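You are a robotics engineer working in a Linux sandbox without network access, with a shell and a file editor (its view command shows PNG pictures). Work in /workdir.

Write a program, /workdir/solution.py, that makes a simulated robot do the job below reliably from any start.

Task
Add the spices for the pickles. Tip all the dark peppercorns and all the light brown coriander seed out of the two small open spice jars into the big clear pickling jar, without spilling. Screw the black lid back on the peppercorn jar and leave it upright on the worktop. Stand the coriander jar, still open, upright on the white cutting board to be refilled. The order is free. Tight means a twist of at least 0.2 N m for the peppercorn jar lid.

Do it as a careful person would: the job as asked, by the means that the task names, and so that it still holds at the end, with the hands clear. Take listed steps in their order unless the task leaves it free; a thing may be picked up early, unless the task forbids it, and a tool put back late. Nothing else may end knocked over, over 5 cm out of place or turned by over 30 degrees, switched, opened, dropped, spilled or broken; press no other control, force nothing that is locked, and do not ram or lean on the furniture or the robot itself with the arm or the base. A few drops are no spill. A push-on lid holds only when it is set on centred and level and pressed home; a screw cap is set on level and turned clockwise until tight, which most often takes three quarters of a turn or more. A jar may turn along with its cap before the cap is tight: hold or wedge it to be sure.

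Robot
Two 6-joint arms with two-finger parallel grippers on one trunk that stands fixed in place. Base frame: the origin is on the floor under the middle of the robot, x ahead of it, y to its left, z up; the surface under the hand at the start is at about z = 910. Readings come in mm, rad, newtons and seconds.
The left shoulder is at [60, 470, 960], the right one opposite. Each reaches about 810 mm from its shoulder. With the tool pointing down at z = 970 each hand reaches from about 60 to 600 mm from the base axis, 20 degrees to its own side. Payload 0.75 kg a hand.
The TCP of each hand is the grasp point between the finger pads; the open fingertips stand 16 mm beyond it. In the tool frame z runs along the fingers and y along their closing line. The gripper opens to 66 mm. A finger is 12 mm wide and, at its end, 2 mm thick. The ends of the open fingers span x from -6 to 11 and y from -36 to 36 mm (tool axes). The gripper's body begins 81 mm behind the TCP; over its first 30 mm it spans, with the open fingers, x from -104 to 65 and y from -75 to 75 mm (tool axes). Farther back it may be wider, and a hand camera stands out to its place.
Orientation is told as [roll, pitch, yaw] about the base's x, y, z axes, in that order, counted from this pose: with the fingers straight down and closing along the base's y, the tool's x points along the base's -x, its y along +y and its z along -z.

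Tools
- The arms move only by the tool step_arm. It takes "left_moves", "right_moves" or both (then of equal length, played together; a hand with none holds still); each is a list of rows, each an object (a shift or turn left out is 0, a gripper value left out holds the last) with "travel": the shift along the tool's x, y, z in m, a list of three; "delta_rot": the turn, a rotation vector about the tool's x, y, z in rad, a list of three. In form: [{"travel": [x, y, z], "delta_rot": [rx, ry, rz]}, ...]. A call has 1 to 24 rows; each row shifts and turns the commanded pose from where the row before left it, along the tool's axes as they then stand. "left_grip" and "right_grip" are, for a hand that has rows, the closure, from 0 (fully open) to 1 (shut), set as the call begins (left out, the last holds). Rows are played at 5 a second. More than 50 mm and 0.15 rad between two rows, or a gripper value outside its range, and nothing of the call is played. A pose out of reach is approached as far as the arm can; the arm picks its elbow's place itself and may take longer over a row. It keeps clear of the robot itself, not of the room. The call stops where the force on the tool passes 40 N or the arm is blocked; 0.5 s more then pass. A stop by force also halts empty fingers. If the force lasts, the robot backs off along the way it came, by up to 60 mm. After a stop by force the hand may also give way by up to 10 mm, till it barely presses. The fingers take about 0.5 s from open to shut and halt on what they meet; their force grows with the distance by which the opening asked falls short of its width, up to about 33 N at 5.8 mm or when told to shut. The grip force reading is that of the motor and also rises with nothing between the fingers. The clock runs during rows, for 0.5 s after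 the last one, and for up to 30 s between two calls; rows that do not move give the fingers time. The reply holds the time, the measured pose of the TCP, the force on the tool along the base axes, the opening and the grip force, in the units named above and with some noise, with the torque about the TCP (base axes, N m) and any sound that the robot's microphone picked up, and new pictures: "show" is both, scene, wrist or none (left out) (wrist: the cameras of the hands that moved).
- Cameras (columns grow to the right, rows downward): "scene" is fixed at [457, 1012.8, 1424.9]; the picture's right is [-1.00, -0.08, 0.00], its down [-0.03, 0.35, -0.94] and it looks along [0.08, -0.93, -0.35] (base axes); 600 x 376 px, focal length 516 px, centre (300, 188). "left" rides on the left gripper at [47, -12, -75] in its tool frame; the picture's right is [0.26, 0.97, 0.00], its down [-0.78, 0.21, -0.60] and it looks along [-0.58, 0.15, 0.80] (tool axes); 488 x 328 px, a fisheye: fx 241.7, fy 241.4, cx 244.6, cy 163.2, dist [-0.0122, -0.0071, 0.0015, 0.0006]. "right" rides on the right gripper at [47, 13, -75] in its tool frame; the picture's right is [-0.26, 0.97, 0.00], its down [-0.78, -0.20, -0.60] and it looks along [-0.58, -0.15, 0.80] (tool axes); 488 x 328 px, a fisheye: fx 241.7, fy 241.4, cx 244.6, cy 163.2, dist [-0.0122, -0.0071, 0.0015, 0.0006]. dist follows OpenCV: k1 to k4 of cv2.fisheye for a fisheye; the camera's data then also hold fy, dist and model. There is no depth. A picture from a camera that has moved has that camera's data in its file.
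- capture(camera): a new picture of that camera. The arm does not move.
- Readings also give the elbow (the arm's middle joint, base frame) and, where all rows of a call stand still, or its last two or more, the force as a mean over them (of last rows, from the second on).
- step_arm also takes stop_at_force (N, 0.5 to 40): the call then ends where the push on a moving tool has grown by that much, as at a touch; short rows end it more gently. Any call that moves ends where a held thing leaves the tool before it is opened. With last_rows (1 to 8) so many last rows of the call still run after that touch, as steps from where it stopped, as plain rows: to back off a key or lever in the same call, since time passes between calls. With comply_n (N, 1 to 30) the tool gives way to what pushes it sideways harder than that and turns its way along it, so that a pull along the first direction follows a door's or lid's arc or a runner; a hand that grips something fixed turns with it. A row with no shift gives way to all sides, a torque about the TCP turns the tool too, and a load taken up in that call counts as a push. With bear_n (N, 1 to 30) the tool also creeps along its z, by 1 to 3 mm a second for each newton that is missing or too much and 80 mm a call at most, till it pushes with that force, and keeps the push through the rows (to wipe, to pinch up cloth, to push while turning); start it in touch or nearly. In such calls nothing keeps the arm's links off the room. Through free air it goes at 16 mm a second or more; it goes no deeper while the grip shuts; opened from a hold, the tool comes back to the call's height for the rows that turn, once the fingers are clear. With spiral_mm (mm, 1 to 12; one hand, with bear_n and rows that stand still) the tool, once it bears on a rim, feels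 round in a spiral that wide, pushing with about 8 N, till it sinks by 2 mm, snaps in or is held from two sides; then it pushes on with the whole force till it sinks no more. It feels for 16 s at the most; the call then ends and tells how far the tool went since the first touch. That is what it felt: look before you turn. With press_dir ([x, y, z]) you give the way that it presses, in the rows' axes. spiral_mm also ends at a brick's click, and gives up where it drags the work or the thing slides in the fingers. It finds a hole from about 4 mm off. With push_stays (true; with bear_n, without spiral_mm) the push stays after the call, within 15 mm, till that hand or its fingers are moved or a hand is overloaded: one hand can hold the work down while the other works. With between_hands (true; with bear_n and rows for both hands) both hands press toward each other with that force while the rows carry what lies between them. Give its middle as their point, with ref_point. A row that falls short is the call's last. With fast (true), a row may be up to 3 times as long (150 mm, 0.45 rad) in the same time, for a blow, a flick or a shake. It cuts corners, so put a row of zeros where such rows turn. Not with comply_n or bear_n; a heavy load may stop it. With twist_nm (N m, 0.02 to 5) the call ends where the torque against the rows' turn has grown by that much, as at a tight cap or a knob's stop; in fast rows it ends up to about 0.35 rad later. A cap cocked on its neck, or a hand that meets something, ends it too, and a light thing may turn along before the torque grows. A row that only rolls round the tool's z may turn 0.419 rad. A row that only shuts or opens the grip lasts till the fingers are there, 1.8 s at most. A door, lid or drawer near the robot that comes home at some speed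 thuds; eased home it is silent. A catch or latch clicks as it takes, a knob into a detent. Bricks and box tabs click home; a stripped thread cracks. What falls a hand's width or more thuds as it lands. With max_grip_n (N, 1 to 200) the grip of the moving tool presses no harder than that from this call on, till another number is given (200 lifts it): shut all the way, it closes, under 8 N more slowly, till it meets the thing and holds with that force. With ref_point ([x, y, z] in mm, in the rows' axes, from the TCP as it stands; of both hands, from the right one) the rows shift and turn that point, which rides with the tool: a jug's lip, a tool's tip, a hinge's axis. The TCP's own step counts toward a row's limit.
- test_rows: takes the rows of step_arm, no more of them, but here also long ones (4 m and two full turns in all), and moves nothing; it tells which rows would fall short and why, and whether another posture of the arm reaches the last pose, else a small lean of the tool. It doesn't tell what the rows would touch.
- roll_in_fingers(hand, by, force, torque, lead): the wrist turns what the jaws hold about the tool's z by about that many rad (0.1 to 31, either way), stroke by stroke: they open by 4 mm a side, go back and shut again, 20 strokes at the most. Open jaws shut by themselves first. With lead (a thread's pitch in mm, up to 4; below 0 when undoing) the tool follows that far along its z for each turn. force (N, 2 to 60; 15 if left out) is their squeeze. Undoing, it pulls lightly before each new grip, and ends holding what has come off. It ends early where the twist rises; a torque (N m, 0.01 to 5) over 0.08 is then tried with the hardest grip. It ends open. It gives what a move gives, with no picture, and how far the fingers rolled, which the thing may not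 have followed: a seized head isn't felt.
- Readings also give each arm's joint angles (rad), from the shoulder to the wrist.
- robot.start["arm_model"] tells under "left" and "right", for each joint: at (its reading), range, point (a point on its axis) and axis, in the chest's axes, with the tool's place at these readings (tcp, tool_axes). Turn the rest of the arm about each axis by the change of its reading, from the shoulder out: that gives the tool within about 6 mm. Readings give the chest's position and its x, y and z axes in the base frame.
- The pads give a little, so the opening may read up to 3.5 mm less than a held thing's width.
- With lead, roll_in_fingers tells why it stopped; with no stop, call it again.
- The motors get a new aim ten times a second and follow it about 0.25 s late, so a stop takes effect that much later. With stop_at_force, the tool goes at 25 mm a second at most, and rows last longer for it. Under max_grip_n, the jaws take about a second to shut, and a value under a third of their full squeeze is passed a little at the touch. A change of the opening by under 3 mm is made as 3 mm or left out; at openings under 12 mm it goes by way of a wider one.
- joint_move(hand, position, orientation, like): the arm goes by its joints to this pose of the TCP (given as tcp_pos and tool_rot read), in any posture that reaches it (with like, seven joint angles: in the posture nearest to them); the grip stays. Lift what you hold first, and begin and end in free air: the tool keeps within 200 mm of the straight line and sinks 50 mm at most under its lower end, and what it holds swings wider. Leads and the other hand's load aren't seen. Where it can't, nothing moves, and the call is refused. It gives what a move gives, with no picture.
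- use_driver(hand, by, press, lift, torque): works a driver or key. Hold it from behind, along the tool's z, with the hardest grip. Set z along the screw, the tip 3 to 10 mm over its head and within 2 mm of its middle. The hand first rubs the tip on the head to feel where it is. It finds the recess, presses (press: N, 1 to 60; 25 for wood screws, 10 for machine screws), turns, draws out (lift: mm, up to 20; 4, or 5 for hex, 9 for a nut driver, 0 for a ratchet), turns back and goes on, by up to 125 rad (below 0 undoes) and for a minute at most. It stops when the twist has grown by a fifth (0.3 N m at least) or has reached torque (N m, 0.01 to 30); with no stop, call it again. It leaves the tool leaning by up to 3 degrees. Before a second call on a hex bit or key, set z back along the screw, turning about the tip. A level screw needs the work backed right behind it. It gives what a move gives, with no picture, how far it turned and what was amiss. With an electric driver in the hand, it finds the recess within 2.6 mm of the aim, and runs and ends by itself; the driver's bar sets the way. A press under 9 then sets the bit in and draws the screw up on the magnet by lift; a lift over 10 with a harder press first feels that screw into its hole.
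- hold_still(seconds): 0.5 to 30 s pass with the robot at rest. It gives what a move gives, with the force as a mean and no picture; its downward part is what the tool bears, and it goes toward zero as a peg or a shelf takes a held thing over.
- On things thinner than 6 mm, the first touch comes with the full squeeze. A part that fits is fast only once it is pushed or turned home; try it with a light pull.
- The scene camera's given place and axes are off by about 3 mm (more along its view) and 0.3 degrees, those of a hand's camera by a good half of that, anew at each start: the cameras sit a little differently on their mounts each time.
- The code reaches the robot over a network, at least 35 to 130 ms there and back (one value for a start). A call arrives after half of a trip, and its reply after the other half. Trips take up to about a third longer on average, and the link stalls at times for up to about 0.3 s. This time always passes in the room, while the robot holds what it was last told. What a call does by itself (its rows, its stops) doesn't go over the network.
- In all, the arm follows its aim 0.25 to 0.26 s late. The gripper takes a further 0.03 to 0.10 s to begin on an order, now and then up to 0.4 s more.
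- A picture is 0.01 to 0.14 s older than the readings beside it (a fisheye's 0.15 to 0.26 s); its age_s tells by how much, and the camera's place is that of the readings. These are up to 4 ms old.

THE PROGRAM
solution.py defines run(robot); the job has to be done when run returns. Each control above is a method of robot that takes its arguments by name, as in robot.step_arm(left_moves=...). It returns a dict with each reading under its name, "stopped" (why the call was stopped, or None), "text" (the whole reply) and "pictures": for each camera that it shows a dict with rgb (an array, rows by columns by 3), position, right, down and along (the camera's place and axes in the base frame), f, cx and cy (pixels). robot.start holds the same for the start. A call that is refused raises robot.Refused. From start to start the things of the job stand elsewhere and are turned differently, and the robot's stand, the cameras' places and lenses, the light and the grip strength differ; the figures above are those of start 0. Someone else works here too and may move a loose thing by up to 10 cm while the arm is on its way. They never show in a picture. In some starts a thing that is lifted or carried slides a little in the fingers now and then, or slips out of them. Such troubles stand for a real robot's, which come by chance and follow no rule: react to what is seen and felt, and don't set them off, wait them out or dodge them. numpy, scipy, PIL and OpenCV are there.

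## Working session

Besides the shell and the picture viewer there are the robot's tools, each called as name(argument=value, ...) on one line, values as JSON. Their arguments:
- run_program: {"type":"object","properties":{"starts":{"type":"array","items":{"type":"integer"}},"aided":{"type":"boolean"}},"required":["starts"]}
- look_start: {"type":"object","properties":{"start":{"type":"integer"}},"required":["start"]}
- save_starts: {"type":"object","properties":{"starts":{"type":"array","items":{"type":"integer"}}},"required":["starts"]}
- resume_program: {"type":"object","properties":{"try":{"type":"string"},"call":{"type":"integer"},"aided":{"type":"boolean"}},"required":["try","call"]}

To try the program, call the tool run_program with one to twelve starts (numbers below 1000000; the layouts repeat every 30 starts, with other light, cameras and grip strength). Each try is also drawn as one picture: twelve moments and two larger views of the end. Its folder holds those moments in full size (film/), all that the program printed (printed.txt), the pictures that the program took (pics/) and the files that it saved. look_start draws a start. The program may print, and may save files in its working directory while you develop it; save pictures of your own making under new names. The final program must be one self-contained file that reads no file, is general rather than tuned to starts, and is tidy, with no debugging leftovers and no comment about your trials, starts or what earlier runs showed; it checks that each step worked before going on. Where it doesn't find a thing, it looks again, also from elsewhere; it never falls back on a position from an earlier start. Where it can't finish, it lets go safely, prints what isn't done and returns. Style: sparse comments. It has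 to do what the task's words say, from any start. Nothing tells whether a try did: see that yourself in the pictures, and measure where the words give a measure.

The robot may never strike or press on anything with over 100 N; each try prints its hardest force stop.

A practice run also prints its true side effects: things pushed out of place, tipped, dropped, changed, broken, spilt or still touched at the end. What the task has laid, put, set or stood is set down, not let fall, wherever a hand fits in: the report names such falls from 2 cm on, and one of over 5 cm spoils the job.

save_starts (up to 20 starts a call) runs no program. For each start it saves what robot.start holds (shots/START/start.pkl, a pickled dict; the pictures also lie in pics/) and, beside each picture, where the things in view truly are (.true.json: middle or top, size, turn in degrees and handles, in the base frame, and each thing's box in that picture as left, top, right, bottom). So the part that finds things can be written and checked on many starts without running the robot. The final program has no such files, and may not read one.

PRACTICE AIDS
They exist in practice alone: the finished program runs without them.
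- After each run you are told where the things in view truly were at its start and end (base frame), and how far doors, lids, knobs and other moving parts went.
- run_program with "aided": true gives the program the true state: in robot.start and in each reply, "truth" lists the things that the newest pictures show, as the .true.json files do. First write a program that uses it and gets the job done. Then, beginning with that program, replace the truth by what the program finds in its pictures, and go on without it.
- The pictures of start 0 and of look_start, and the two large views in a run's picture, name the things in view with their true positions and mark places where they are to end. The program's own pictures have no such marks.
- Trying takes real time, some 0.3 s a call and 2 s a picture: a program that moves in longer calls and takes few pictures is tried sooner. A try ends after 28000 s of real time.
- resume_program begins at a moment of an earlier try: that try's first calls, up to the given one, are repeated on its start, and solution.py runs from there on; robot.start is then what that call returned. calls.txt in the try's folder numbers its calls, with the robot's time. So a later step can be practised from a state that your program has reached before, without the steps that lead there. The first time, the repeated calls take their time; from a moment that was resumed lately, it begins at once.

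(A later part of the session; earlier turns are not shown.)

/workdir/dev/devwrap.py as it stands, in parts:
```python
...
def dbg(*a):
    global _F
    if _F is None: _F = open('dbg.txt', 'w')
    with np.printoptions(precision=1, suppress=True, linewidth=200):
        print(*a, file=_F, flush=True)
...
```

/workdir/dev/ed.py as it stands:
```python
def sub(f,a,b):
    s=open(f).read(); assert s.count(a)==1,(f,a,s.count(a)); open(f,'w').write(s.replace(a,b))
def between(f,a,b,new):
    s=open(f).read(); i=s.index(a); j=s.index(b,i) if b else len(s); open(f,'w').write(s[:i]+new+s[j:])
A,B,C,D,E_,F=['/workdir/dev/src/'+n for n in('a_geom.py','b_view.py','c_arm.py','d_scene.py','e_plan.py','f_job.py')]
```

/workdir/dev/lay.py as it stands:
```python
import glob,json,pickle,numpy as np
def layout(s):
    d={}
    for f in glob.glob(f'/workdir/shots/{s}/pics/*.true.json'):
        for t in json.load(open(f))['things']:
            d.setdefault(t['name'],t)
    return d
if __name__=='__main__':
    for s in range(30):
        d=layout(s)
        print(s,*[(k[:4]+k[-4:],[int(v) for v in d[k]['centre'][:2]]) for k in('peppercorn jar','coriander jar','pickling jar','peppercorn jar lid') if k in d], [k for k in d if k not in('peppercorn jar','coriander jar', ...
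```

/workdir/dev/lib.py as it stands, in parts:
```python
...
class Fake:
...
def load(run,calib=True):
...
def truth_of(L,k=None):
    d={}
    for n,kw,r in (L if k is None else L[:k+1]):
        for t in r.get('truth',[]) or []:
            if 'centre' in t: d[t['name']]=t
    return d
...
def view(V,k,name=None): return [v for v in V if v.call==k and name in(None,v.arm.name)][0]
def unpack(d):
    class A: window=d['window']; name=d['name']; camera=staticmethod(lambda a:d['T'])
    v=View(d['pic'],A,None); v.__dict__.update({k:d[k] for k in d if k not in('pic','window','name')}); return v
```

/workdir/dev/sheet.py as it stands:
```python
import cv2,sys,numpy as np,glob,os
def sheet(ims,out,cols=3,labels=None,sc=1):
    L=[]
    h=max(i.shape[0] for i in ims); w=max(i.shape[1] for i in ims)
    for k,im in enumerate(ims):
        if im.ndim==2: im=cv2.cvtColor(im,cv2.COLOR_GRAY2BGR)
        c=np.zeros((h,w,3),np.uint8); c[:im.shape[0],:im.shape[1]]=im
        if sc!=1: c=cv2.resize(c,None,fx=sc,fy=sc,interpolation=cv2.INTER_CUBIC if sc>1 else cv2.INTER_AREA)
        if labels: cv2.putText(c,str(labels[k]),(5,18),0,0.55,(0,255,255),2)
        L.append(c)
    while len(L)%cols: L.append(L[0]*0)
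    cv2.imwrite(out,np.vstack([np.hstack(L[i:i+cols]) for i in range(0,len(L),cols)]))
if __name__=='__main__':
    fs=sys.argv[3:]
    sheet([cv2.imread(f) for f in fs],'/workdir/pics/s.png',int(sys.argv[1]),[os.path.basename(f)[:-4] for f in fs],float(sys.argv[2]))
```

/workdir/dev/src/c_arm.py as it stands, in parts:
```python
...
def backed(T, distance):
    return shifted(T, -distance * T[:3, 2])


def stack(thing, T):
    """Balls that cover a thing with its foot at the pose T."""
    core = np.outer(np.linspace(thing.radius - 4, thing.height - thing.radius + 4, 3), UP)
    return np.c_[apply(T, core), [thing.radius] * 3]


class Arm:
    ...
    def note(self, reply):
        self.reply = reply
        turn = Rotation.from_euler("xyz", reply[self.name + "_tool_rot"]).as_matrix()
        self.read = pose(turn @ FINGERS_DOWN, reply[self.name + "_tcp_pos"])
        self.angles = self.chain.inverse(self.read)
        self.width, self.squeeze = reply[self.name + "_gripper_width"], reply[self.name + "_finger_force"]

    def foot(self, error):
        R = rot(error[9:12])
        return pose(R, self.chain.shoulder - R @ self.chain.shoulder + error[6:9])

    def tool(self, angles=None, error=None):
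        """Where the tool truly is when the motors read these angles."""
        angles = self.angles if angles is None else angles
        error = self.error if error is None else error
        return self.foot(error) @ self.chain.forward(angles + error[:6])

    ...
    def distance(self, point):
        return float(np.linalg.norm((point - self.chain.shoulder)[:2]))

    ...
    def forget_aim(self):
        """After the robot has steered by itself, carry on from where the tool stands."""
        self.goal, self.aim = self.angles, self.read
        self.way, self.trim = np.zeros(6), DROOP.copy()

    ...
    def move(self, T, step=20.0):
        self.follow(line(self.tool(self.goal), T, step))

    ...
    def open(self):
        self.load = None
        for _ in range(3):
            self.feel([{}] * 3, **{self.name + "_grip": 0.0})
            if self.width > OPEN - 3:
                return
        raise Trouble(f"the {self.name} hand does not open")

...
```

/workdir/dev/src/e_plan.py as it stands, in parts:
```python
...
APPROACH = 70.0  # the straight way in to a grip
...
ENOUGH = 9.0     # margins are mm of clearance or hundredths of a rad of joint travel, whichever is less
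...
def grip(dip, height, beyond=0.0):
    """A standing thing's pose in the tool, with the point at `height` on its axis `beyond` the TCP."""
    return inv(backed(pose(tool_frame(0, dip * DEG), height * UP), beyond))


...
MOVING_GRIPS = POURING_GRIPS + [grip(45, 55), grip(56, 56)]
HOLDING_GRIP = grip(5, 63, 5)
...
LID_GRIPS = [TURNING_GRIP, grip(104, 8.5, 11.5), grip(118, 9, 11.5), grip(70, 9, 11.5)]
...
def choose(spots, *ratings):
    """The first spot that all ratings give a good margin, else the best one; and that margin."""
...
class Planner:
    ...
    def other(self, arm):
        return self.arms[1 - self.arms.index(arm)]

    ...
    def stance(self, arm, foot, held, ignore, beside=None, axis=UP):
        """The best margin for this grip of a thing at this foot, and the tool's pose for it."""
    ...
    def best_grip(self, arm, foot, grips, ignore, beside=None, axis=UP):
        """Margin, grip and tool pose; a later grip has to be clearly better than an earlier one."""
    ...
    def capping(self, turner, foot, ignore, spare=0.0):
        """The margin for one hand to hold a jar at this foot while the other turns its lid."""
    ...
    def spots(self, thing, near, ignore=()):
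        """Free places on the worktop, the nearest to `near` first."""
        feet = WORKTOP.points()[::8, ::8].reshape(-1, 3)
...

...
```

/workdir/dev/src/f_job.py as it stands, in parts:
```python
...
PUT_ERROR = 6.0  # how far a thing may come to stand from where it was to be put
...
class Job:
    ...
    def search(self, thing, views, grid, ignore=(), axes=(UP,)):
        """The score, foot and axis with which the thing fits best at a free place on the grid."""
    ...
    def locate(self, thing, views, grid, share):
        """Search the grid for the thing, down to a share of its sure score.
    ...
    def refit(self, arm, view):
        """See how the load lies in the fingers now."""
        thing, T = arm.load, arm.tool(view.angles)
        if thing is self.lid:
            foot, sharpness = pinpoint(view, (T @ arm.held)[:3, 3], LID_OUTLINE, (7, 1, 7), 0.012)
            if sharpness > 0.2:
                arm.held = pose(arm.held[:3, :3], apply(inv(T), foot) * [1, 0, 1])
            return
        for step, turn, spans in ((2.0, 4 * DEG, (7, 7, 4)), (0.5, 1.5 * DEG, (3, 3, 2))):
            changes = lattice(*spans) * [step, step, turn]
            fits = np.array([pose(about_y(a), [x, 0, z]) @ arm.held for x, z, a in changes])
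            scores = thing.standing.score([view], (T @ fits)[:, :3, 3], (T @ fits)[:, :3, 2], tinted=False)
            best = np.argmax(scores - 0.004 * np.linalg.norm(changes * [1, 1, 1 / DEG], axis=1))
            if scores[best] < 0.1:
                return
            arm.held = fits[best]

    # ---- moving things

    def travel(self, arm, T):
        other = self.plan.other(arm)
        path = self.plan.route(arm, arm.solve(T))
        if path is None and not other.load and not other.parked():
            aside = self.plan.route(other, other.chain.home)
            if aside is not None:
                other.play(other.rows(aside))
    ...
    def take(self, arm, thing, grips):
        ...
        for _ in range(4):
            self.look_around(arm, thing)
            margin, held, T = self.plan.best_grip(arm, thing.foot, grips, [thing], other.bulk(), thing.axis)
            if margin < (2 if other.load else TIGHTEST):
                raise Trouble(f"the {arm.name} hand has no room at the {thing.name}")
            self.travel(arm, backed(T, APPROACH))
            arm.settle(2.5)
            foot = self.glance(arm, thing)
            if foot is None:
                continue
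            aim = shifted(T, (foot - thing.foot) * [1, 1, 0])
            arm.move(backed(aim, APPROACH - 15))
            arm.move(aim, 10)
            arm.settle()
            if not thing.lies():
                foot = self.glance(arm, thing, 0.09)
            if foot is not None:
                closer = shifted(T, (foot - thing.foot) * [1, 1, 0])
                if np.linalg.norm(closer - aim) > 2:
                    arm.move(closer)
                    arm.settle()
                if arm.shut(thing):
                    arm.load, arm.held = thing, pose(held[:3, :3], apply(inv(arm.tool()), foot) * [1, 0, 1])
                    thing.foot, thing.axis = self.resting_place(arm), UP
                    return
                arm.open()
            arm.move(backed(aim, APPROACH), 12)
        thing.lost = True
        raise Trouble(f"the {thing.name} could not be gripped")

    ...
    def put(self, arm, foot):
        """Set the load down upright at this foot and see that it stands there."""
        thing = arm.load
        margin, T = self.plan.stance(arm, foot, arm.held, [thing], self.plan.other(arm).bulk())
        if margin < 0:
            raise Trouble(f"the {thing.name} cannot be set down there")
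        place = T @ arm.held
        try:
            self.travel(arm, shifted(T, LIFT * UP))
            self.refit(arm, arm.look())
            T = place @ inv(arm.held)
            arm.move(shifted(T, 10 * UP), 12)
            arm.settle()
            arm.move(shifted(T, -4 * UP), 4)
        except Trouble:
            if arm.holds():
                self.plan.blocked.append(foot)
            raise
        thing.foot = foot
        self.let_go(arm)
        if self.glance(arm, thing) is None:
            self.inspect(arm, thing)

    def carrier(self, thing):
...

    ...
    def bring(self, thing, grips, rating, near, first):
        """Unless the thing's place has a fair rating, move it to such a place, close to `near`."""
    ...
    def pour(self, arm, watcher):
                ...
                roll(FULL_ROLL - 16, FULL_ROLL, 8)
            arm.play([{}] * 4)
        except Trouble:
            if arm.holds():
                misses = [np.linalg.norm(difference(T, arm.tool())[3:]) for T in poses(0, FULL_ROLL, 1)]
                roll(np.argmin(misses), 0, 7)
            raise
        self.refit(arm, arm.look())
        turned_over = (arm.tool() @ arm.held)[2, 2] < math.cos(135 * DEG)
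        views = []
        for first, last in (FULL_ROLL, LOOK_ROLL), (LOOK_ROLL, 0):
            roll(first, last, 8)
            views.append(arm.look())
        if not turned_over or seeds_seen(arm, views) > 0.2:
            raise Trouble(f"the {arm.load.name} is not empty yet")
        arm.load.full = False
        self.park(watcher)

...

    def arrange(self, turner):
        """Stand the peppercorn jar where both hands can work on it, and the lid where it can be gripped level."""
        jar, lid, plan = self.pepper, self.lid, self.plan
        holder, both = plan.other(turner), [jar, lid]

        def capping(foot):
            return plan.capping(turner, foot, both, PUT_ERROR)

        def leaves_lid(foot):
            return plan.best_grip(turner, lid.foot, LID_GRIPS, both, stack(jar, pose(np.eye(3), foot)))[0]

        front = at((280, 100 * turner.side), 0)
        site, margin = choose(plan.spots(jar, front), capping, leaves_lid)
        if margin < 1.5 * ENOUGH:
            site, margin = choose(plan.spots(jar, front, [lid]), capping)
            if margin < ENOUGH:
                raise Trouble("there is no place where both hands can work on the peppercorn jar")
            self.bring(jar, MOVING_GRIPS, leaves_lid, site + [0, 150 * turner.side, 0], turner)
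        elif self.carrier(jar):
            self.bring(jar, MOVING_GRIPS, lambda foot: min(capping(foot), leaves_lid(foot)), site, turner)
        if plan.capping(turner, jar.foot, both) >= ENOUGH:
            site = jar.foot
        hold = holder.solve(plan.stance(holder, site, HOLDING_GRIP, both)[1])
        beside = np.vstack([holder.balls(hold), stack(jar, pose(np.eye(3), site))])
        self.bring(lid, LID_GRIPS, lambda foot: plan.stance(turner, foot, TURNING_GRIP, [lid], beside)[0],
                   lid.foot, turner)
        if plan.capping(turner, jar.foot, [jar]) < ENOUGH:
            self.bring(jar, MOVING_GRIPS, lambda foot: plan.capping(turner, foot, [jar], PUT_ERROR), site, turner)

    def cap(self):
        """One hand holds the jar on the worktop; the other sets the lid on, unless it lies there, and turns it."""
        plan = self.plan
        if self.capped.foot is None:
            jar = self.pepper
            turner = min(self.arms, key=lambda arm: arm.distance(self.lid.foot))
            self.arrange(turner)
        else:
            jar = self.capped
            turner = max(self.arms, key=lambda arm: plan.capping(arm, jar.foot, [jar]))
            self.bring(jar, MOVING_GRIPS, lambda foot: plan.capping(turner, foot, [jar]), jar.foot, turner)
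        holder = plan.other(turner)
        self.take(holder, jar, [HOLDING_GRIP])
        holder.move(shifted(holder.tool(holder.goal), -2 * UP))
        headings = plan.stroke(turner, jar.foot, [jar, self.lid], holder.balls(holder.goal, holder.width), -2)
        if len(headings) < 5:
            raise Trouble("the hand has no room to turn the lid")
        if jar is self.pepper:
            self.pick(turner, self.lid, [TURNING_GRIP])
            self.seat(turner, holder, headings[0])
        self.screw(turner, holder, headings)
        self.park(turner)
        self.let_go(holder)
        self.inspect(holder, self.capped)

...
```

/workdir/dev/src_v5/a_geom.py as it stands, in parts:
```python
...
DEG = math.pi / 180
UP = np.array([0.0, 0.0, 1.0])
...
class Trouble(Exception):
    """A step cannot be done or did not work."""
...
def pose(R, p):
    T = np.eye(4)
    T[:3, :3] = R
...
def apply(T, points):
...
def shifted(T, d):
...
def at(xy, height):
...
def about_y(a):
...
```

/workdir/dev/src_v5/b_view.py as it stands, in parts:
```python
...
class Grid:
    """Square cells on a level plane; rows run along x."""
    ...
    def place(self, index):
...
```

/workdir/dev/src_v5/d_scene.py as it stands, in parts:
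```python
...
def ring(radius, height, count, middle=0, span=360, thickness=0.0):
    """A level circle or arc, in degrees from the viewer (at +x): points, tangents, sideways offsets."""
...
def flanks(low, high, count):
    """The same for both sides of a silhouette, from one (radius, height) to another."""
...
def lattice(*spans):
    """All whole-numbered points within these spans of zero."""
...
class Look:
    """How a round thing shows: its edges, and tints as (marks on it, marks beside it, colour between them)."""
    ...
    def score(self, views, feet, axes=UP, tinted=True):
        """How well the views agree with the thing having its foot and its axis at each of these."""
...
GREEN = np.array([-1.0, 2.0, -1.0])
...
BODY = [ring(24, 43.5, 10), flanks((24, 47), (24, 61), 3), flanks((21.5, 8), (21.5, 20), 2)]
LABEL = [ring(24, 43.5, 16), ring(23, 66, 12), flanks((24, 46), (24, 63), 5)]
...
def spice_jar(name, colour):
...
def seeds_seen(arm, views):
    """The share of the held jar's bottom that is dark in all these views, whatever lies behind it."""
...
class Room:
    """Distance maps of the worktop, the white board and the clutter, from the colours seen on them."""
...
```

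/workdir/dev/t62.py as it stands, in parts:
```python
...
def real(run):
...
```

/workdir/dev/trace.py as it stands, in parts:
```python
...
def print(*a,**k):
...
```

```bash
cd /workdir/dev; cat > t90.py <<'E'
exec(open('lib.py').read())
import re
run=sys.argv[1]; L,arms,V=load(run); out=[]
for l in open(f'/workdir/runs/{run}/dbg.txt'):
    m=re.search(r'(\d+) \d+s\s+refit (\w+ jar) ([-\d.]+) foot \[(.*?)\] ([-\d.]+) err \[(.*?)\] tilt (\d+)/(\d+)',l)
    if not m or m[2]=='capped jar': continue
    k=int(m[1]); v=view(V,k); a=v.arm
    ks=max(j for j in range(k) if L[j][1].get(a.name+'_grip')==1.0)
    t0=truth_of(L,ks)[m[2]]
    if t0['tilt']>20: continue
    a.note(L[ks][2]); T0=a.tool()
    dip=math.degrees(math.asin(-T0[2,2])); d=min((20,27,34,45,56),key=lambda x:abs(x-dip))
    held=grip(d,T0[2,3]-t0['foot_top_z'][0])
    t=truth_of(L,k)[m[2]]; T=a.tool(v.angles)
    out.append(dict(run=run,call=k,shut=ks,pic=L[k][2]['pictures'][a.name],window=a.window,name=a.name,T=v.T,tool=T,held=held,thing=m[2],tilt=t['tilt'],centre=np.array(t['centre']),e0=apply(T0@held,46.5*UP)-t0['centre'],dip=dip))
pickle.dump(out,open(f'/tmp/refit_{run}.pkl','wb')); print(run,len(out),end='; ')
E
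export OMP_NUM_THREADS=1; ls ../runs | grep -E '^0(2[6-9]|3[0-2])' | xargs -P2 -n1 python3 t90.py 2>&1 | tail -5 | cut -c1-1500
```

```text
026_start18 6; 026_start14 7; 026_start26 6; 026_start60 6; 026_start62 6; 026_start63 6; 026_start67 6; 026_start68 6; 026_start71 6; 026_start73 6; 026_start77 6; 026_start85 6; 027_start100 1; 027_start90 1; 027_start91 1; 027_start92 1; 027_start93 0; 027_start94 1; 027_start95 1; 027_start96 0; 027_start97 1; 028_start121 6; 028_start124 6; 027_start99 1; 028_start125 6; 028_start126 6; 028_start129 6; 028_start130 8; 028_start132 6; 028_start136 6; 028_start139 6; 028_start143 3; 028_start147 7; 028_start148 8; 029_start143 9; 029_start150 6; 029_start152 6; 029_start153 7; 029_start157 6; 029_start158 6; 029_start161 6; 029_start163 6; 029_start165 6; 029_start170 6; 029_start173 8; 029_start203 8; 030_start165 6; 030_start175 6; 030_start176 6; 030_start180 6; 030_start178 7; 030_start184 6; 030_start181 6; 030_start185 7; 030_start186 6; 030_start188 7; 030_start190 8; 030_start233 9; 031_start147 6; 031_start163 6; 031_start153 6; 031_start165 6; 031_start176 6; 031_start192 7; 031_start196 7; 031_start194 8; 031_start202 6; 031_start199 4; 031_start207 6; 031_start209 6; 032_start210 7; 032_start212 8; 032_start211 7; 032_start214 6; 032_start216 6; 032_start218 6; 032_start220 8; 032_start224 7; 032_start229 6; 032_start227 6; 032_start237 7; 032_start238 8; 
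```

```bash
cd /workdir/dev; cat > t91.py <<'E'
exec(open('lib.py').read())
D=[d for f in sorted(glob.glob('/tmp/refit_*.pkl')) for d in pickle.load(open(f,'rb'))]
for d in D:
    d['nom']=math.degrees(math.acos((d['tool']@d['held'])[2,2])); d['true']=None
for d in D:
    if d['tilt']>120:
        d['true']=d['tilt']-d['nom']
        if abs(d['true'])<2.5:
            for e in D:
                if e['run']==d['run'] and e['shut']==d['shut'] and e['call']<d['call']: e['true']=0
    elif d['tilt']<3 and d['nom']<3: d['true']=0
D=[d for d in D if d['true'] is not None]
jar=spice_jar('x',GREEN)
neck=[ring(18.6, 77.7, 24, thickness=2.0), flanks((23, 66), (19.5, 73), 2)]
LOOKS={'body':jar.standing,'label':Look(neck+LABEL),'both':Look(neck+BODY+[ring(23,66,12)]),'foot':Look(neck+BODY+[ring(21,0,10),ring(23,66,12)])}
changes=lattice(7,7,6)*[2,2,3*DEG]
out=[]
for d in D:
    v=unpack(d); T=d['tool']
    fits=np.array([pose(about_y(a),[x,0,z])@d['held'] for x,z,a in changes])
    S={n:l.score([v],(T@fits)[:,:3,3],(T@fits)[:,:3,2],tinted=False).astype(np.float32) for n,l in LOOKS.items()}
    out.append(dict(run=d['run'],call=d['call'],true=d['true'],tilt=d['tilt'],thing=d['thing'],S=S,
      cen=(((T@fits)[:,:3,3]+46.5*(T@fits)[:,:3,2]-d['centre']-d['e0'])@T[:3,:3]).astype(np.float32)))
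pickle.dump((changes,out),open('/tmp/refitS.pkl','wb')); print(len(out))
E
export OMP_NUM_THREADS=1; time python3 t91.py
cat > t92.py <<'E'
import pickle,numpy as np
np.set_printoptions(precision=1,suppress=True,linewidth=200)
ch,D=pickle.load(open('/tmp/refitS.pkl','rb')); DEG=np.pi/180
true=np.array([d['true'] for d in D]); real=np.abs(true)>3
print(len(D),real.sum())
for look in D[0]['S']:
  for ps,pt in((.004,.004),(.004,.008),(.004,.012),(.004,1),(.008,.008),(.008,.016),(1,1)):
    pen=np.linalg.norm(ch*[ps,ps,pt/DEG],axis=1)
    b=[np.argmax(d['S'][look]-pen) for d in D]
    e=np.abs(ch[b,2]/DEG-true); c=np.array([d['cen'][k] for d,k in zip(D,b)]); c=np.hypot(c[:,0],c[:,2])
    print(look,ps,pt,'turn err',np.percentile(e,[50,90,97,100]),'n>5:',(e>5).sum(),'real',e[real].mean().round(1),'centre',np.percentile(c,[50,90,97,100]))
E
python3 t92.py
```

```text
Traceback (most recent call last):
  File "/workdir/dev/t91.py", line 21, in <module>
    S={n:l.score([v],(T@fits)[:,:3,3],(T@fits)[:,:3,2],tinted=False).astype(np.float32) for n,l in LOOKS.items()}
         ~~~~~~~^^^^^^^^^^^^^^^^^^^^^^^^^^^^^^^^^^^^^^^^^^^^^^^^^^^^
  File "/workdir/dev/src/d_scene.py", line 39, in score
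    use = view.sample(view.gray, middles[:, None])[1][:, 0] & (far < 650)
          ~~~~~~~~~~~^^^^^^^^^^^^^^^^^^^^^^^^^^^^^
  File "/workdir/dev/src/b_view.py", line 45, in sample
    pixels = self.project(points).astype(np.float32)
             ~~~~~~~~~~~~^^^^^^^^
  File "/workdir/dev/src/b_view.py", line 31, in project
    return p[..., :2] * scale[..., None] * self.focal + self.centre
           ~~~~~~~~~~~~~~~~~~~~~~~~~~~~~~~~~~~~~~~~~~~^~~~~~~~~~~~~
ValueError: operands could not be broadcast together with shapes (2925,1,2) (3,) 

real	0m0.522s
user	0m0.327s
sys	0m0.154s
Traceback (most recent call last):
  File "/workdir/dev/t92.py", line 3, in <module>
    ch,D=pickle.load(open('/tmp/refitS.pkl','rb')); DEG=np.pi/180
                     ~~~~^^^^^^^^^^^^^^^^^^^^^^^^
FileNotFoundError: [Errno 2] No such file or directory: '/tmp/refitS.pkl'
```

```bash
cd /workdir/dev; sed -i "s/    v=unpack(d); T=d\['tool'\]/    v=unpack({k:d[k] for k in ('pic','window','name','T')}); T=d['tool']/" t91.py; export OMP_NUM_THREADS=1; time python3 t91.py && python3 t92.py
```

```text
339
339 15
body 0.004 0.004 turn err [ 3.  6.  9. 12.] n>5: 110 real 3.2 centre [ 3.8  8.  10.1 18. ]
body 0.004 0.008 turn err [1.3 6.  6.  9. ] n>5: 38 real 3.1 centre [ 3.8  8.4  9.9 16. ]
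body 0.004 0.012 turn err [0.2 3.  5.6 9. ] n>5: 11 real 4.3 centre [ 3.7  8.4 10.5 15.6]
body 0.004 1 turn err [0.  0.7 3.6 7.6] n>5: 6 real 4.7 centre [ 3.8  8.  10.  15.9]
body 0.008 0.008 turn err [2.4 6.  6.  9.3] n>5: 51 real 3.5 centre [ 2.9  6.8  9.4 13.2]
body 0.008 0.016 turn err [0.  3.  3.9 9. ] n>5: 6 real 4.3 centre [ 2.8  6.7  9.3 15.6]
body 1 1 turn err [0.  0.7 3.6 7.6] n>5: 6 real 4.7 centre [ 1.6  4.5  8.4 13.4]
label 0.004 0.004 turn err [ 3.   6.   6.7 12. ] n>5: 139 real 3.2 centre [ 4.   8.9 10.9 13.7]
label 0.004 0.008 turn err [1.9 6.  6.  7.6] n>5: 55 real 3.0 centre [ 4.4  9.4 11.7 14.3]
label 0.004 0.012 turn err [0.2 3.  6.  9. ] n>5: 19 real 3.9 centre [ 4.5  9.4 11.7 15.6]
label 0.004 1 turn err [0.  0.7 3.6 7.6] n>5: 6 real 4.7 centre [ 4.3  9.  11.3 15.9]
label 0.008 0.008 turn err [2.8 6.  6.  9. ] n>5: 80 real 3.8 centre [ 3.2  6.8  9.4 15.9]
label 0.008 0.016 turn err [0.1 3.  4.3 9. ] n>5: 9 real 4.1 centre [ 3.   7.3  9.9 15.9]
label 1 1 turn err [0.  0.7 3.6 7.6] n>5: 6 real 4.7 centre [ 1.6  4.5  8.4 13.4]
both 0.004 0.004 turn err [ 3.   6.   7.5 12. ] n>5: 135 real 3.2 centre [ 3.8  8.5 10.6 18. ]
both 0.004 0.008 turn err [2.6 6.  6.  9. ] n>5: 56 real 3.4 centre [ 4.   9.  11.2 15.6]
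both 0.004 0.012 turn err [0.1 3.  6.  9. ] n>5: 15 real 3.5 centre [ 3.9  9.2 11.3 15.6]
both 0.004 1 turn err [0.  0.7 3.6 7.6] n>5: 6 real 4.7 centre [ 3.9  9.  11.3 15.9]
both 0.008 0.008 turn err [3. 6. 6. 9.] n>5: 77 real 3.4 centre [ 2.9  6.3  8.5 13.1]
both 0.008 0.016 turn err [0.  3.  3.1 9. ] n>5: 4 real 3.5 centre [ 2.8  6.9  9.  15.6]
both 1 1 turn err [0.  0.7 3.6 7.6] n>5: 6 real 4.7 centre [ 1.6  4.5  8.4 13.4]
foot 0.004 0.004 turn err [ 3.   6.   7.6 12. ] n>5: 125 real 3.2 centre [ 4.   8.6 10.9 19.7]
foot 0.004 0.008 turn err [1.3 6.  6.  9. ] n>5: 44 real 3.1 centre [ 4.4  9.1 10.7 15.6]
foot 0.004 0.012 turn err [0.1 3.  4.4 9. ] n>5: 10 real 3.5 centre [ 4.4  9.1 10.7 15.6]
foot 0.004 1 turn err [0.  0.7 3.6 7.6] n>5: 6 real 4.7 centre [ 4.1  8.9 10.6 15.9]
foot 0.008 0.008 turn err [2.6 6.  6.  9. ] n>5: 64 real 3.5 centre [ 2.9  6.7  9.3 13.1]
foot 0.008 0.016 turn err [0.  3.  3.1 9. ] n>5: 3 real 3.5 centre [ 2.7  7.3  9.3 15.6]
foot 1 1 turn err [0.  0.7 3.6 7.6] n>5: 6 real 4.7 centre [ 1.6  4.5  8.4 13.4]
real	1m4.126s
user	1m2.665s
sys	0m2.327s
```

```bash
cd /workdir/dev; cat > t93.py <<'E'
exec(open('lib.py').read())
D=[d for f in sorted(glob.glob('/tmp/refit_*.pkl')) for d in pickle.load(open(f,'rb'))]
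jar=spice_jar('x',GREEN); sh=2.*lattice(12,0,12); res=[]
for d in D:
    v=unpack({k:d[k] for k in ('pic','window','name','T')}); T=d['tool']; J=T@d['held']
    feet=apply(T,d['held'][:3,3]+sh); S=jar.standing.score([v],feet,J[:3,2],tinted=False)
    e=(feet+46.5*J[:3,2]-d['centre']-d['e0'])@T[:3,:3]; n=len(sh)//2
    r=[np.argmax(S-p*np.linalg.norm(sh,axis=1)) for p in(.004,.006)]
    res.append([np.hypot(*e[k][[0,2]]) for k in (n,*r)])
    if max(res[-1])>11: print(d['run'],d['call'],d['tilt'],'need',-e[n][[0,2]],'S0 %.2f'%S[n],*[('got',sh[k][[0,2]],'%.2f'%S[k]) for k in r])
print(np.percentile(res,[50,90,97,100],axis=0))
E
export OMP_NUM_THREADS=1; python3 t93.py | sed 's/array//g'
```

```text
026_start18 73 158 need [-6.79 -9.8 ] S0 -0.07 ('got', ([ -4., -10.]), '0.20') ('got', ([ -4., -10.]), '0.20')
026_start71 117 155 need [-1.58  0.3 ] S0 0.13 ('got', ([ 6., -8.]), '0.23') ('got', ([ 6., -8.]), '0.23')
026_start73 119 155 need [-0.09  1.29] S0 0.14 ('got', ([ 8., -8.]), '0.23') ('got', ([ 8., -8.]), '0.23')
026_start85 126 4 need [-0.21  1.55] S0 0.11 ('got', ([ 8., -8.]), '0.25') ('got', ([ 8., -8.]), '0.25')
028_start148 83 156 need [ 1.02 -1.14] S0 0.11 ('got', ([  8., -12.]), '0.26') ('got', ([  8., -12.]), '0.26')
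029_start143 89 61 need [12.68  0.49] S0 0.08 ('got', ([14., -2.]), '0.15') ('got', ([0., 0.]), '0.08')
029_start143 99 143 need [12.86  0.25] S0 0.06 ('got', ([-2.,  6.]), '0.17') ('got', ([-2.,  6.]), '0.17')
029_start143 107 6 need [9.88 3.14] S0 0.04 ('got', ([-4., 12.]), '0.12') ('got', ([8., 0.]), '0.10')
029_start163 129 9 need [11.76  3.06] S0 0.00 ('got', ([-2.,  0.]), '0.08') ('got', ([-2.,  0.]), '0.08')
030_start184 81 7 need [9.47 6.82] S0 0.09 ('got', ([12.,  2.]), '0.19') ('got', ([12.,  2.]), '0.19')
030_start233 138 1 need [-0.26  3.66] S0 0.06 ('got', ([10., -6.]), '0.16') ('got', ([ 0., -2.]), '0.11')
030_start233 177 152 need [13.12  2.86] S0 0.03 ('got', ([8., 6.]), '0.23') ('got', ([8., 6.]), '0.23')
030_start233 184 0 need [11.59  3.32] S0 0.02 ('got', ([12.,  2.]), '0.21') ('got', ([12.,  2.]), '0.21')
031_start147 79 11 need [-3.22  0.23] S0 0.06 ('got', ([ 6., -6.]), '0.13') ('got', ([ 6., -6.]), '0.13')
031_start147 111 61 need [10.78  3.64] S0 -0.01 ('got', ([16., -4.]), '0.20') ('got', ([16., -4.]), '0.20')
031_start176 154 6 need [ 2.21 -5.9 ] S0 -0.00 ('got', ([ 2., 10.]), '0.22') ('got', ([-2., -4.]), '0.19')
032_start212 242 61 need [12.85  3.39] S0 0.05 ('got', ([10.,  4.]), '0.14') ('got', ([10.,  4.]), '0.14')
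032_start212 252 150 need [10.71  3.61] S0 0.05 ('got', ([10.,  2.]), '0.14') ('got', ([-2.,  0.]), '0.10')
032_start212 260 11 need [18.21  6.78] S0 0.04 ('got', ([8., 8.]), '0.13') ('got', ([-2.,  0.]), '0.08')
[[ 1.78  3.86  3.21]
 [ 6.5   8.55  7.62]
 [10.19 10.48 10.02]
 [19.43 16.47 21.31]]
```

```bash
cd /workdir/dev; cat > t93.py <<'E'
exec(open('lib.py').read())
D=[d for f in sorted(glob.glob('/tmp/refit_*.pkl')) for d in pickle.load(open(f,'rb'))]
jar=spice_jar('x',GREEN); sh=1.*lattice(8,0,24); res=[]
P=[(.004,.004),(.008,.003),(.012,.003),(.02,.003),(1,.003),(1,.002),(.012,.004)]
for d in D:
    v=unpack({k:d[k] for k in ('pic','window','name','T')}); T=d['tool']; J=T@d['held']
    feet=apply(J,sh); S=jar.standing.score([v],feet,J[:3,2],tinted=False)
    e=(feet+46.5*J[:3,2]-d['centre']-d['e0'])@J[:3,:3]; n=len(sh)//2
    r=[np.argmax(S-np.linalg.norm(sh*[p,0,q],axis=1)) for p,q in P]
    res.append([np.hypot(*e[k][[0,2]]) for k in (n,*r)])
    if max(res[-1][0],res[-1][3])>9: print(d['run'],d['call'],d['tilt'],'need',-e[n][[0,2]],'S0 %.2f'%S[n],*[(sh[k][[0,2]],'%.2f'%S[k]) for k in (r[2],r[4])])
print(np.percentile(res,[50,90,97,100],axis=0))
E
export OMP_NUM_THREADS=1; python3 t93.py | sed 's/array//g'
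```

```text
026_start18 73 158 need [-6.89  9.73] S0 -0.07 (([-8.,  8.]), '0.20') (([ 0., 16.]), '0.12')
026_start18 81 9 need [-6.46  7.4 ] S0 0.01 (([-2.,  9.]), '0.14') (([ 0., 10.]), '0.12')
026_start60 112 61 need [ -1.43 -10.07] S0 -0.03 (([ 1., -5.]), '0.19') (([ 0., -5.]), '0.18')
026_start60 130 1 need [ 4.83 -8.85] S0 0.00 (([ 4., -7.]), '0.16') (([ 0., -9.]), '0.12')
026_start62 153 2 need [  1.12 -10.9 ] S0 0.03 (([-1., -9.]), '0.13') (([ 0., -9.]), '0.12')
026_start77 116 157 need [-5.53  8.07] S0 0.03 (([-2.,  8.]), '0.21') (([0., 9.]), '0.20')
026_start77 124 5 need [-8.25  5.99] S0 -0.02 (([ 0., 10.]), '0.20') (([ 0., 10.]), '0.20')
026_start85 126 4 need [ 1.52 -0.33] S0 0.11 (([-8., -5.]), '0.24') (([0., 1.]), '0.12')
028_start136 153 5 need [-6.51 -0.67] S0 0.04 (([0., 6.]), '0.15') (([0., 6.]), '0.15')
029_start143 89 61 need [ -5.32 -11.52] S0 0.08 (([ 0., -9.]), '0.12') (([ 0., -9.]), '0.12')
029_start143 99 143 need [ -5.62 -11.57] S0 0.06 (([ 5., -1.]), '0.16') (([ 0., -1.]), '0.09')
029_start143 107 6 need [ -1.69 -10.23] S0 0.04 (([  0., -21.]), '0.14') (([  0., -21.]), '0.14')
029_start152 125 1 need [ 2.73 -9.13] S0 0.04 (([-3., -9.]), '0.18') (([ 0., -8.]), '0.14')
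029_start163 84 4 need [-9.43  1.34] S0 0.02 (([-6.,  2.]), '0.18') (([0., 9.]), '0.09')
029_start163 129 9 need [ -1.14 -12.1 ] S0 0.00 (([0., 2.]), '0.08') (([0., 2.]), '0.08')
029_start170 125 4 need [ 0.44 -0.73] S0 0.14 (([-8., -4.]), '0.26') (([0., 1.]), '0.16')
030_start176 125 2 need [-10.14   0.51] S0 -0.05 (([-1.,  8.]), '0.24') (([0., 8.]), '0.24')
030_start184 81 7 need [  3.17 -11.23] S0 0.09 (([ -2., -11.]), '0.18') (([  0., -11.]), '0.15')
030_start233 167 61 need [ -0.31 -10.07] S0 0.04 (([  0., -11.]), '0.24') (([  0., -11.]), '0.24')
030_start233 177 152 need [ -1.8  -13.31] S0 0.03 (([  2., -10.]), '0.23') (([  0., -11.]), '0.22')
030_start233 184 0 need [ -0.84 -12.03] S0 0.02 (([ -3., -12.]), '0.21') (([  0., -11.]), '0.19')
031_start147 111 61 need [ -0.27 -11.37] S0 -0.01 (([-1., -8.]), '0.14') (([ 0., -8.]), '0.14')
031_start147 124 151 need [ 0.61 -9.07] S0 -0.05 (([ -3., -14.]), '0.19') (([ 0., -7.]), '0.15')
031_start147 132 2 need [-1.61 -9.93] S0 -0.05 (([ -5., -11.]), '0.18') (([ 0., -6.]), '0.08')
031_start199 214 152 need [ 0.55 -1.12] S0 0.14 (([-8., -6.]), '0.27') (([0., 0.]), '0.14')
031_start199 222 1 need [-0.81 -4.86] S0 0.04 (([  3., -20.]), '0.19') (([  0., -20.]), '0.15')
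031_start207 72 147 need [ 6.34 -6.87] S0 0.05 (([ 2., -8.]), '0.22') (([ 0., -9.]), '0.18')
031_start207 80 8 need [ 3.82 -9.78] S0 0.05 (([ 2., -9.]), '0.20') (([ 0., -9.]), '0.17')
032_start212 123 159 need [4.43 8.63] S0 0.07 (([0., 6.]), '0.22') (([0., 6.]), '0.22')
032_start212 242 61 need [ -1.21 -13.24] S0 0.05 (([  0., -11.]), '0.14') (([  0., -11.]), '0.14')
032_start212 252 150 need [ -0.27 -11.3 ] S0 0.05 (([  0., -10.]), '0.15') (([  0., -10.]), '0.15')
032_start212 260 11 need [  0.14 -19.43] S0 0.04 (([0., 2.]), '0.09') (([0., 2.]), '0.09')
032_start227 85 60 need [-6.65 -2.86] S0 0.07 (([0., 6.]), '0.18') (([0., 6.]), '0.18')
[[ 1.78  3.76  3.16  2.57  2.18  2.06  2.13  2.57]
 [ 6.5   8.05  7.39  6.19  5.5   5.47  5.52  6.15]
 [10.19  9.28  9.28  8.62  8.37  8.43  9.88  8.62]
 [19.43 15.7  15.89 21.43 21.43 21.43 21.43 21.43]]
```

```bash
cd /workdir/dev; cp -r src src_v6; python3 - <<'E'
from ed import *
between(F,"        for step, turn, spans in ((2.0, 4 * DEG","    # ---- moving things",'''        slides, place = np.arange(-16, 13), T @ arm.held
        scores = thing.standing.score([view], apply(place, np.outer(slides, UP)), place[:3, 2], tinted=False)
        best = np.argmax(scores - 0.003 * np.abs(slides))
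        if scores[best] > 0.1:
            arm.held = shifted(arm.held, slides[best] * arm.held[:3, 2])

''')
sub(F,'"""See how the load lies in the fingers now."""','"""See how far the load has slid in the fingers."""')
sub(F,'''        turned_over = (arm.tool() @ arm.held)[2, 2] < math.cos(135 * DEG)
''','')
sub(F,"if not turned_over or seeds_seen(arm, views) > 0.2:","if seeds_seen(arm, views) > 0.2:")
sub(F,"arm.move(shifted(T, -4 * UP), 4)","arm.move(shifted(T, (1 if thing is self.lid else -4) * UP), 4)")
sub(F,'''            if foot is None:
                continue
            aim =''','''            thing.unsure = foot is None
            if thing.unsure:
                continue
            aim =''')
sub(F,'''                arm.open()
            arm.move(backed(aim, APPROACH), 12)
''','''                arm.open()
            thing.unsure = True
            arm.move(backed(aim, APPROACH), 12)
''')
E
cat t22.py; grep -v settled ../runs/032_start229/dbg.txt | cut -c1-190 | sed -n 1,400p | grep -n -E "PRINT|> (cap|put|take|stand)" | head -60
```

```text
# offline planner test with an ideal robot
exec(open('lib.py').read())
import traceback
from lay import layout
if not os.path.exists('room.pkl'):
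    L,arms0,V=load('015_start3'); R0=Room(V,L[0][1]['specks']); pickle.dump((R0.__dict__,L[0][2]),open('room.pkl','wb'))
RD,st=pickle.load(open('room.pkl','rb'))
class V0: pass
def look(s): return V0
def feel(s,rows,**o):
    s.nrows+=len(rows)+2.5; s.angles=s.goal; s.read=s.aim
    if s.name+'_grip' in o: s.width=66 if o[s.name+'_grip']==0 else 42.5
    s.tw=getattr(s,'tw',0)+(len(rows)<3 and s.width<50 and not s.load)
    s.reply={s.name+'_ft_torque':[0,0,0.6*(s.tw>45)],'stopped':None}
    return False
Arm.look=look; Arm.feel=feel; Arm.nrows=0; Arm.holds=lambda s:s.width<50
def sight(s,*a): return True
Job.sight=sight; Job.refit=lambda s,*a:None; Job.glance=lambda s,a,t,*k:t.foot
pinpoint=lambda v,f,*a:(f,1); seeds_seen=lambda *a:0
Job.clear_hands=lambda s:sys.exc_info()[2] and (_ for _ in ()).throw(KeyError(' < '.join(f.name for f in traceback.extract_tb(sys.exc_info()[2])[::-1])))
rng=np.random.default_rng(int(os.environ.get('SEED',0)))
def make(s):
    d=layout(s); J=Job(Fake(st)); g=lambda n:at(d[n]['centre'],0)
    for a in J.arms: a.note=lambda r:None
    lid=g('peppercorn jar lid') if 'peppercorn jar lid' in d else g('coriander jar lid')+[25,200,0]
    R=Room.__new__(Room)
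    for k,v in RD.items(): setattr(R,k,ndimage.shift(v,(lid[:2]-[380,120])/2,order=0,mode='nearest'))
    J.plan.room=R
    J.big.foot,J.pepper.foot,J.coriander.foot,J.lid.foot,J.things[2].foot=g('pickling jar'),g('peppercorn jar'),g('coriander jar'),lid,lid-[25,200,0]
    for t in J.things: t.lost=False
    return J
if __name__=='__main__':
  for s in [int(a) for a in sys.argv[1:]]:
    J=make(s); out=[]
    def take(arm,th,grips,f=J.take):
        m,h,T=J.plan.best_grip(arm,th.foot,grips,[th],J.plan.other(arm).bulk()); out.append('%s:%s%.0f/m%.0f'%(arm.name[0],th.name[:3],math.degrees(math.atan2(-h[2,2],-h[0,2])),m)); f(arm,th,grips)
    def put(arm,foot,f=J.put):
        out.append('->(%d,%d)'%tuple(foot[:2])); th=arm.load; f(arm,foot); th.foot=th.foot+np.r_[rng.normal(0,3,2),0]
    def screw(a,b,h,f=J.screw): out.append('%s-stroke%d'%(a.name[0],len(h))); f(a,b,h)
    J.take,J.put,J.screw=take,put,screw; t0=time.time()
    try: J.do()
    except (KeyError,Trouble) as e: out.append('!!'+str(e))
    print(s,'cpu%.0f t%.0f'%(time.time()-t0,sum(a.nrows for a in J.arms)/5),*out,flush=True)
10:38 84s > take right coriander jar 
26:73 176s > stand_on_board
27:73 176s > put right [ 640. -368.  920.]
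31:81 189s > take left peppercorn jar 
40:101 229s PRINT Trouble: TEST laid
48:109 244s PRINT Trouble: the peppercorn jar has fallen over
53:112 259s > stand_up peppercorn jar
54:112 259s > take left peppercorn jar 
60:125 290s > put left [408. 344. 910.]
64:134 307s > take left peppercorn jar 
80:170 376s > cap
81:170 376s PRINT Trouble: there is no place where both hands can work on the peppercorn jar
85:172 386s > put left [392. 344. 910.]
89:183 407s > cap
90:183 407s PRINT Trouble: there is no place where both hands can work on the peppercorn jar
95:185 416s > cap
96:185 416s PRINT Trouble: there is no place where both hands can work on the peppercorn jar
101:187 426s > cap
102:187 426s PRINT Trouble: there is no place where both hands can work on the peppercorn jar
107:189 435s > cap
108:189 435s PRINT Trouble: there is no place where both hands can work on the peppercorn jar
119:232 533s > cap
120:232 533s PRINT Trouble: there is no place where both hands can work on the peppercorn jar
125:234 565s > cap
126:234 565s PRINT Trouble: there is no place where both hands can work on the peppercorn jar
131:236 574s > cap
132:236 574s PRINT Trouble: there is no place where both hands can work on the peppercorn jar
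137:238 582s > cap
138:238 582s PRINT Trouble: there is no place where both hands can work on the peppercorn jar
143:240 591s > cap
144:240 591s PRINT Trouble: there is no place where both hands can work on the peppercorn jar
153:244 602s PRINT Not done: screw the lid on the peppercorn jar.
```

```bash
cd /workdir/dev; grep -v settled ../runs/032_start229/dbg.txt | cut -c1-150 | grep search | head -8; cat > t94.py <<'E'
exec(open('lib.py').read())
run=sys.argv[1]; L,arms,V=load(run)
J=Job(Fake(L[0][2])); J.arms[:]=arms
for a in arms: a.note(L[0][2]); a.forget_aim()
J.plan.room=Room(V[:18],L[0][1]['specks'])
for th in J.things[:5]: J.locate(th,V[:18],Grid((200,-680),(760,560),4.0),0.55); print(th.name,th.foot)
print([np.round(a.error[:6]/DEG,1) for a in arms],[a.error[6:9] for a in arms])
J.coriander.foot=np.array([640,-368,920.]); J.pepper.foot=np.array([392,344,910.])
plan=J.plan; jar,lid=J.pepper,J.lid; both=[jar,lid]
for turner in arms:
    sp=plan.spots(jar,at((280,100*turner.side),0),[lid]); t0=time.time()
    holder=plan.other(turner); res=[]
    for f in sp[:150]:
        m=plan.stance(holder,f,HOLDING_GRIP,both)[0]
        res.append((plan.capping(turner,f,both,PUT_ERROR),plan.capping(turner,f,both),m,*f[:2]))
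    print(turner.name,len(sp),time.time()-t0); print(np.array(sorted(res)[::-1][:8])); print(np.array(sorted(res,key=lambda r:-r[2])[:8]))
E
export OMP_NUM_THREADS=1; python3 t94.py 032_start229
```

```text
38 84s    search pickling jar 18 140 0.22 [460.4  97.9 910. ]  err [-5.6 -4.1] 
38 84s    search black lid 18 140 0.38 [374.5 216.4 910. ]  err [-5.5 -3.6] 
38 84s    search green lid 18 140 0.35 [348.4  16.8 910. ]  err [-6.6 -3.2] 
38 84s    search coriander jar 18 140 0.26 [365.9 -90.5 910. ]  err [-6.1 -3.5] 
38 84s    search peppercorn jar 18 140 0.22 [427.2 354.3 910. ]  err [-4.8 -3.7] 
40 116s    search coriander jar 1 12 0.31 [358.7 -98.1 910. ]  err [-13.3 -11.1] 
52 136s    search pickling jar 1 6 0.34 [463.9  96.7 910. ]  err [-2.1 -5.3] 
52 136s    search pickling jar 1 110 0.34 [463.9  96.7 910. ]  err [-2.1 -5.3] 
pickling jar [460.4  97.9 910. ]
black lid [374.5 216.4 910. ]
green lid [348.4  16.8 910. ]
coriander jar [365.9 -90.5 910. ]
peppercorn jar [427.2 354.3 910. ]
[array([ 0.7, -0.2,  0.1, -3.6,  0.8, -2.5]), array([-0.2, -0.4, -0. , -0.2,  2.6,  2.3])] [array([ 0.18,  1.73, -0.03]), array([-0.16, -1.75, -0.87])]
left 500 3.7472705841064453
[[  8.31   8.31   8.31 312.   200.  ]
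 [  7.46   7.46   7.46 328.   200.  ]
 [  6.    12.47  12.47 312.   168.  ]
 [  6.     7.5    9.02 328.   184.  ]
 [  6.     6.    30.   312.   120.  ]
 [  6.     6.    28.46 312.   136.  ]
 [  5.49   5.49   5.49 312.   184.  ]
 [  4.5    7.5   20.76 312.   152.  ]]
[[  0.    4.5  30.  312.  104. ]
 [  0.    6.   30.  312.   88. ]
 [  6.    6.   30.  312.  120. ]
 [ -1.5  -1.5  30.  312.  -56. ]
 [ -1.5  -1.5  30.  312.  -72. ]
 [ -1.5  -1.5  30.  328.  -72. ]
 [ -1.5  -1.5  30.  344.  -72. ]
 [ -1.5  -1.5  30.  360.  -72. ]]
right 500 6.429285287857056
[[  19.5   19.5   30.   408.  -152. ]
 [  19.5   19.5   30.   392.   -88. ]
 [  19.5   19.5   30.   392.  -120. ]
 [  19.5   19.5   30.   392.  -168. ]
 [  19.5   19.5   30.   392.  -184. ]
 [  19.5   19.5   30.   376.   -72. ]
 [  19.5   19.5   30.   376.   -88. ]
 [  19.5   19.5   30.   376.  -104. ]]
[[  18.    18.    30.   312.  -104. ]
 [  19.5   19.5   30.   312.   -88. ]
 [  18.    18.    30.   312.  -120. ]
 [  18.    18.    30.   312.   -72. ]
 [  16.5   16.5   30.   312.  -136. ]
 [  19.5   19.5   30.   328.  -104. ]
 [  19.5   19.5   30.   328.   -88. ]
 [  19.5   19.5   30.   328.  -120. ]]
```

```bash
cd /workdir/dev; python3 - <<'E'
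from ed import *
between(F,"    def arrange(self, turner):","        if plan.capping(turner, jar.foot, both) >= ENOUGH:",'''    def site(self, turner, ignore, *ratings):
        """A place where both hands can work on the peppercorn jar, and its margin."""
        return choose(self.plan.spots(self.pepper, at((280, 100 * turner.side), 0), ignore),
                      lambda foot: self.plan.capping(turner, foot, [self.pepper, self.lid], PUT_ERROR), *ratings)

    def arrange(self, turner):
        """Stand the peppercorn jar where both hands can work on it, and the lid where it can be gripped level."""
        jar, lid, plan = self.pepper, self.lid, self.plan
        holder, both = plan.other(turner), [jar, lid]
        nearer = min(self.arms, key=lambda arm: arm.distance(lid.foot))

        def capping(foot):
            return plan.capping(turner, foot, both, PUT_ERROR)

        def leaves_lid(foot):
            return plan.best_grip(nearer, lid.foot, LID_GRIPS, both, stack(jar, pose(np.eye(3), foot)))[0]

        site, margin = self.site(turner, [], leaves_lid)
        if margin < 1.5 * ENOUGH:
            site, margin = self.site(turner, [lid])
            if margin < ENOUGH / 2:
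                raise Trouble("there is no place where both hands can work on the peppercorn jar")
            self.bring(jar, MOVING_GRIPS, leaves_lid, site + [0, 150 * turner.side, 0], turner)
        elif self.carrier(jar):
            self.bring(jar, MOVING_GRIPS, lambda foot: min(capping(foot), leaves_lid(foot)), site, turner)
        if nearer is holder:
            self.bring(lid, LID_GRIPS, lambda foot: plan.best_grip(turner, foot, LID_GRIPS, [lid])[0], site, holder)
''')
sub(F,"""            turner = min(self.arms, key=lambda arm: arm.distance(self.lid.foot))
""","""            turner = max(self.arms, key=lambda arm: 100 * min(ENOUGH, self.site(arm, [self.lid])[1])
                         - 0.1 * arm.distance(self.lid.foot))
""")
E
cat > t95.py <<'E'
# ideal-robot run of the job with a logged run's own room and calibration
import sys; A_=sys.argv[1:]; sys.argv=sys.argv[:1]
exec(open('t22.py').read().split("if __name__")[0].replace("Arm.look=look;","L,arms0,V=load(A_[0]); J0=Job(Fake(L[0][2])); J0.plan.room=Room(V[:18],L[0][1]['specks']); J0.arms[:]=arms0\nfor th in J0.things[:5]: J0.locate(th,V[:18],Grid((200,-680),(760,560),4.0),0.55)\nArm.look=look;"))
def make(s):
    J=Job(Fake(L[0][2]))
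    for a,b in zip(J.arms,arms0): a.error=b.error; a.note=lambda r:None
    J.plan.room=J0.plan.room
    for t,u in zip(J.things,J0.things): t.foot=u.foot; t.lost=False
    if np.linalg.norm(J.pepper.foot[:2]-truth_of(L,40)['peppercorn jar']['centre'][:2])>60: J.pepper.foot,J.coriander.foot=J.coriander.foot,J.pepper.foot
    return J
sys.argv=['',A_[0].split('start')[1]]
exec("if __name__"+open('t22.py').read().split("if __name__")[1])
E
export OMP_NUM_THREADS=1; python3 t95.py 032_start229
```

```text
229 cpu7 t315 r:cor20/m30 ->(640,-368) l:pep20/m30 ->(312,-88) l:bla118/m30 ->(312,88) r:bla118/m-14 ->(408,-88) l:pep5/m30 r:bla90/m24 r-stroke19
```

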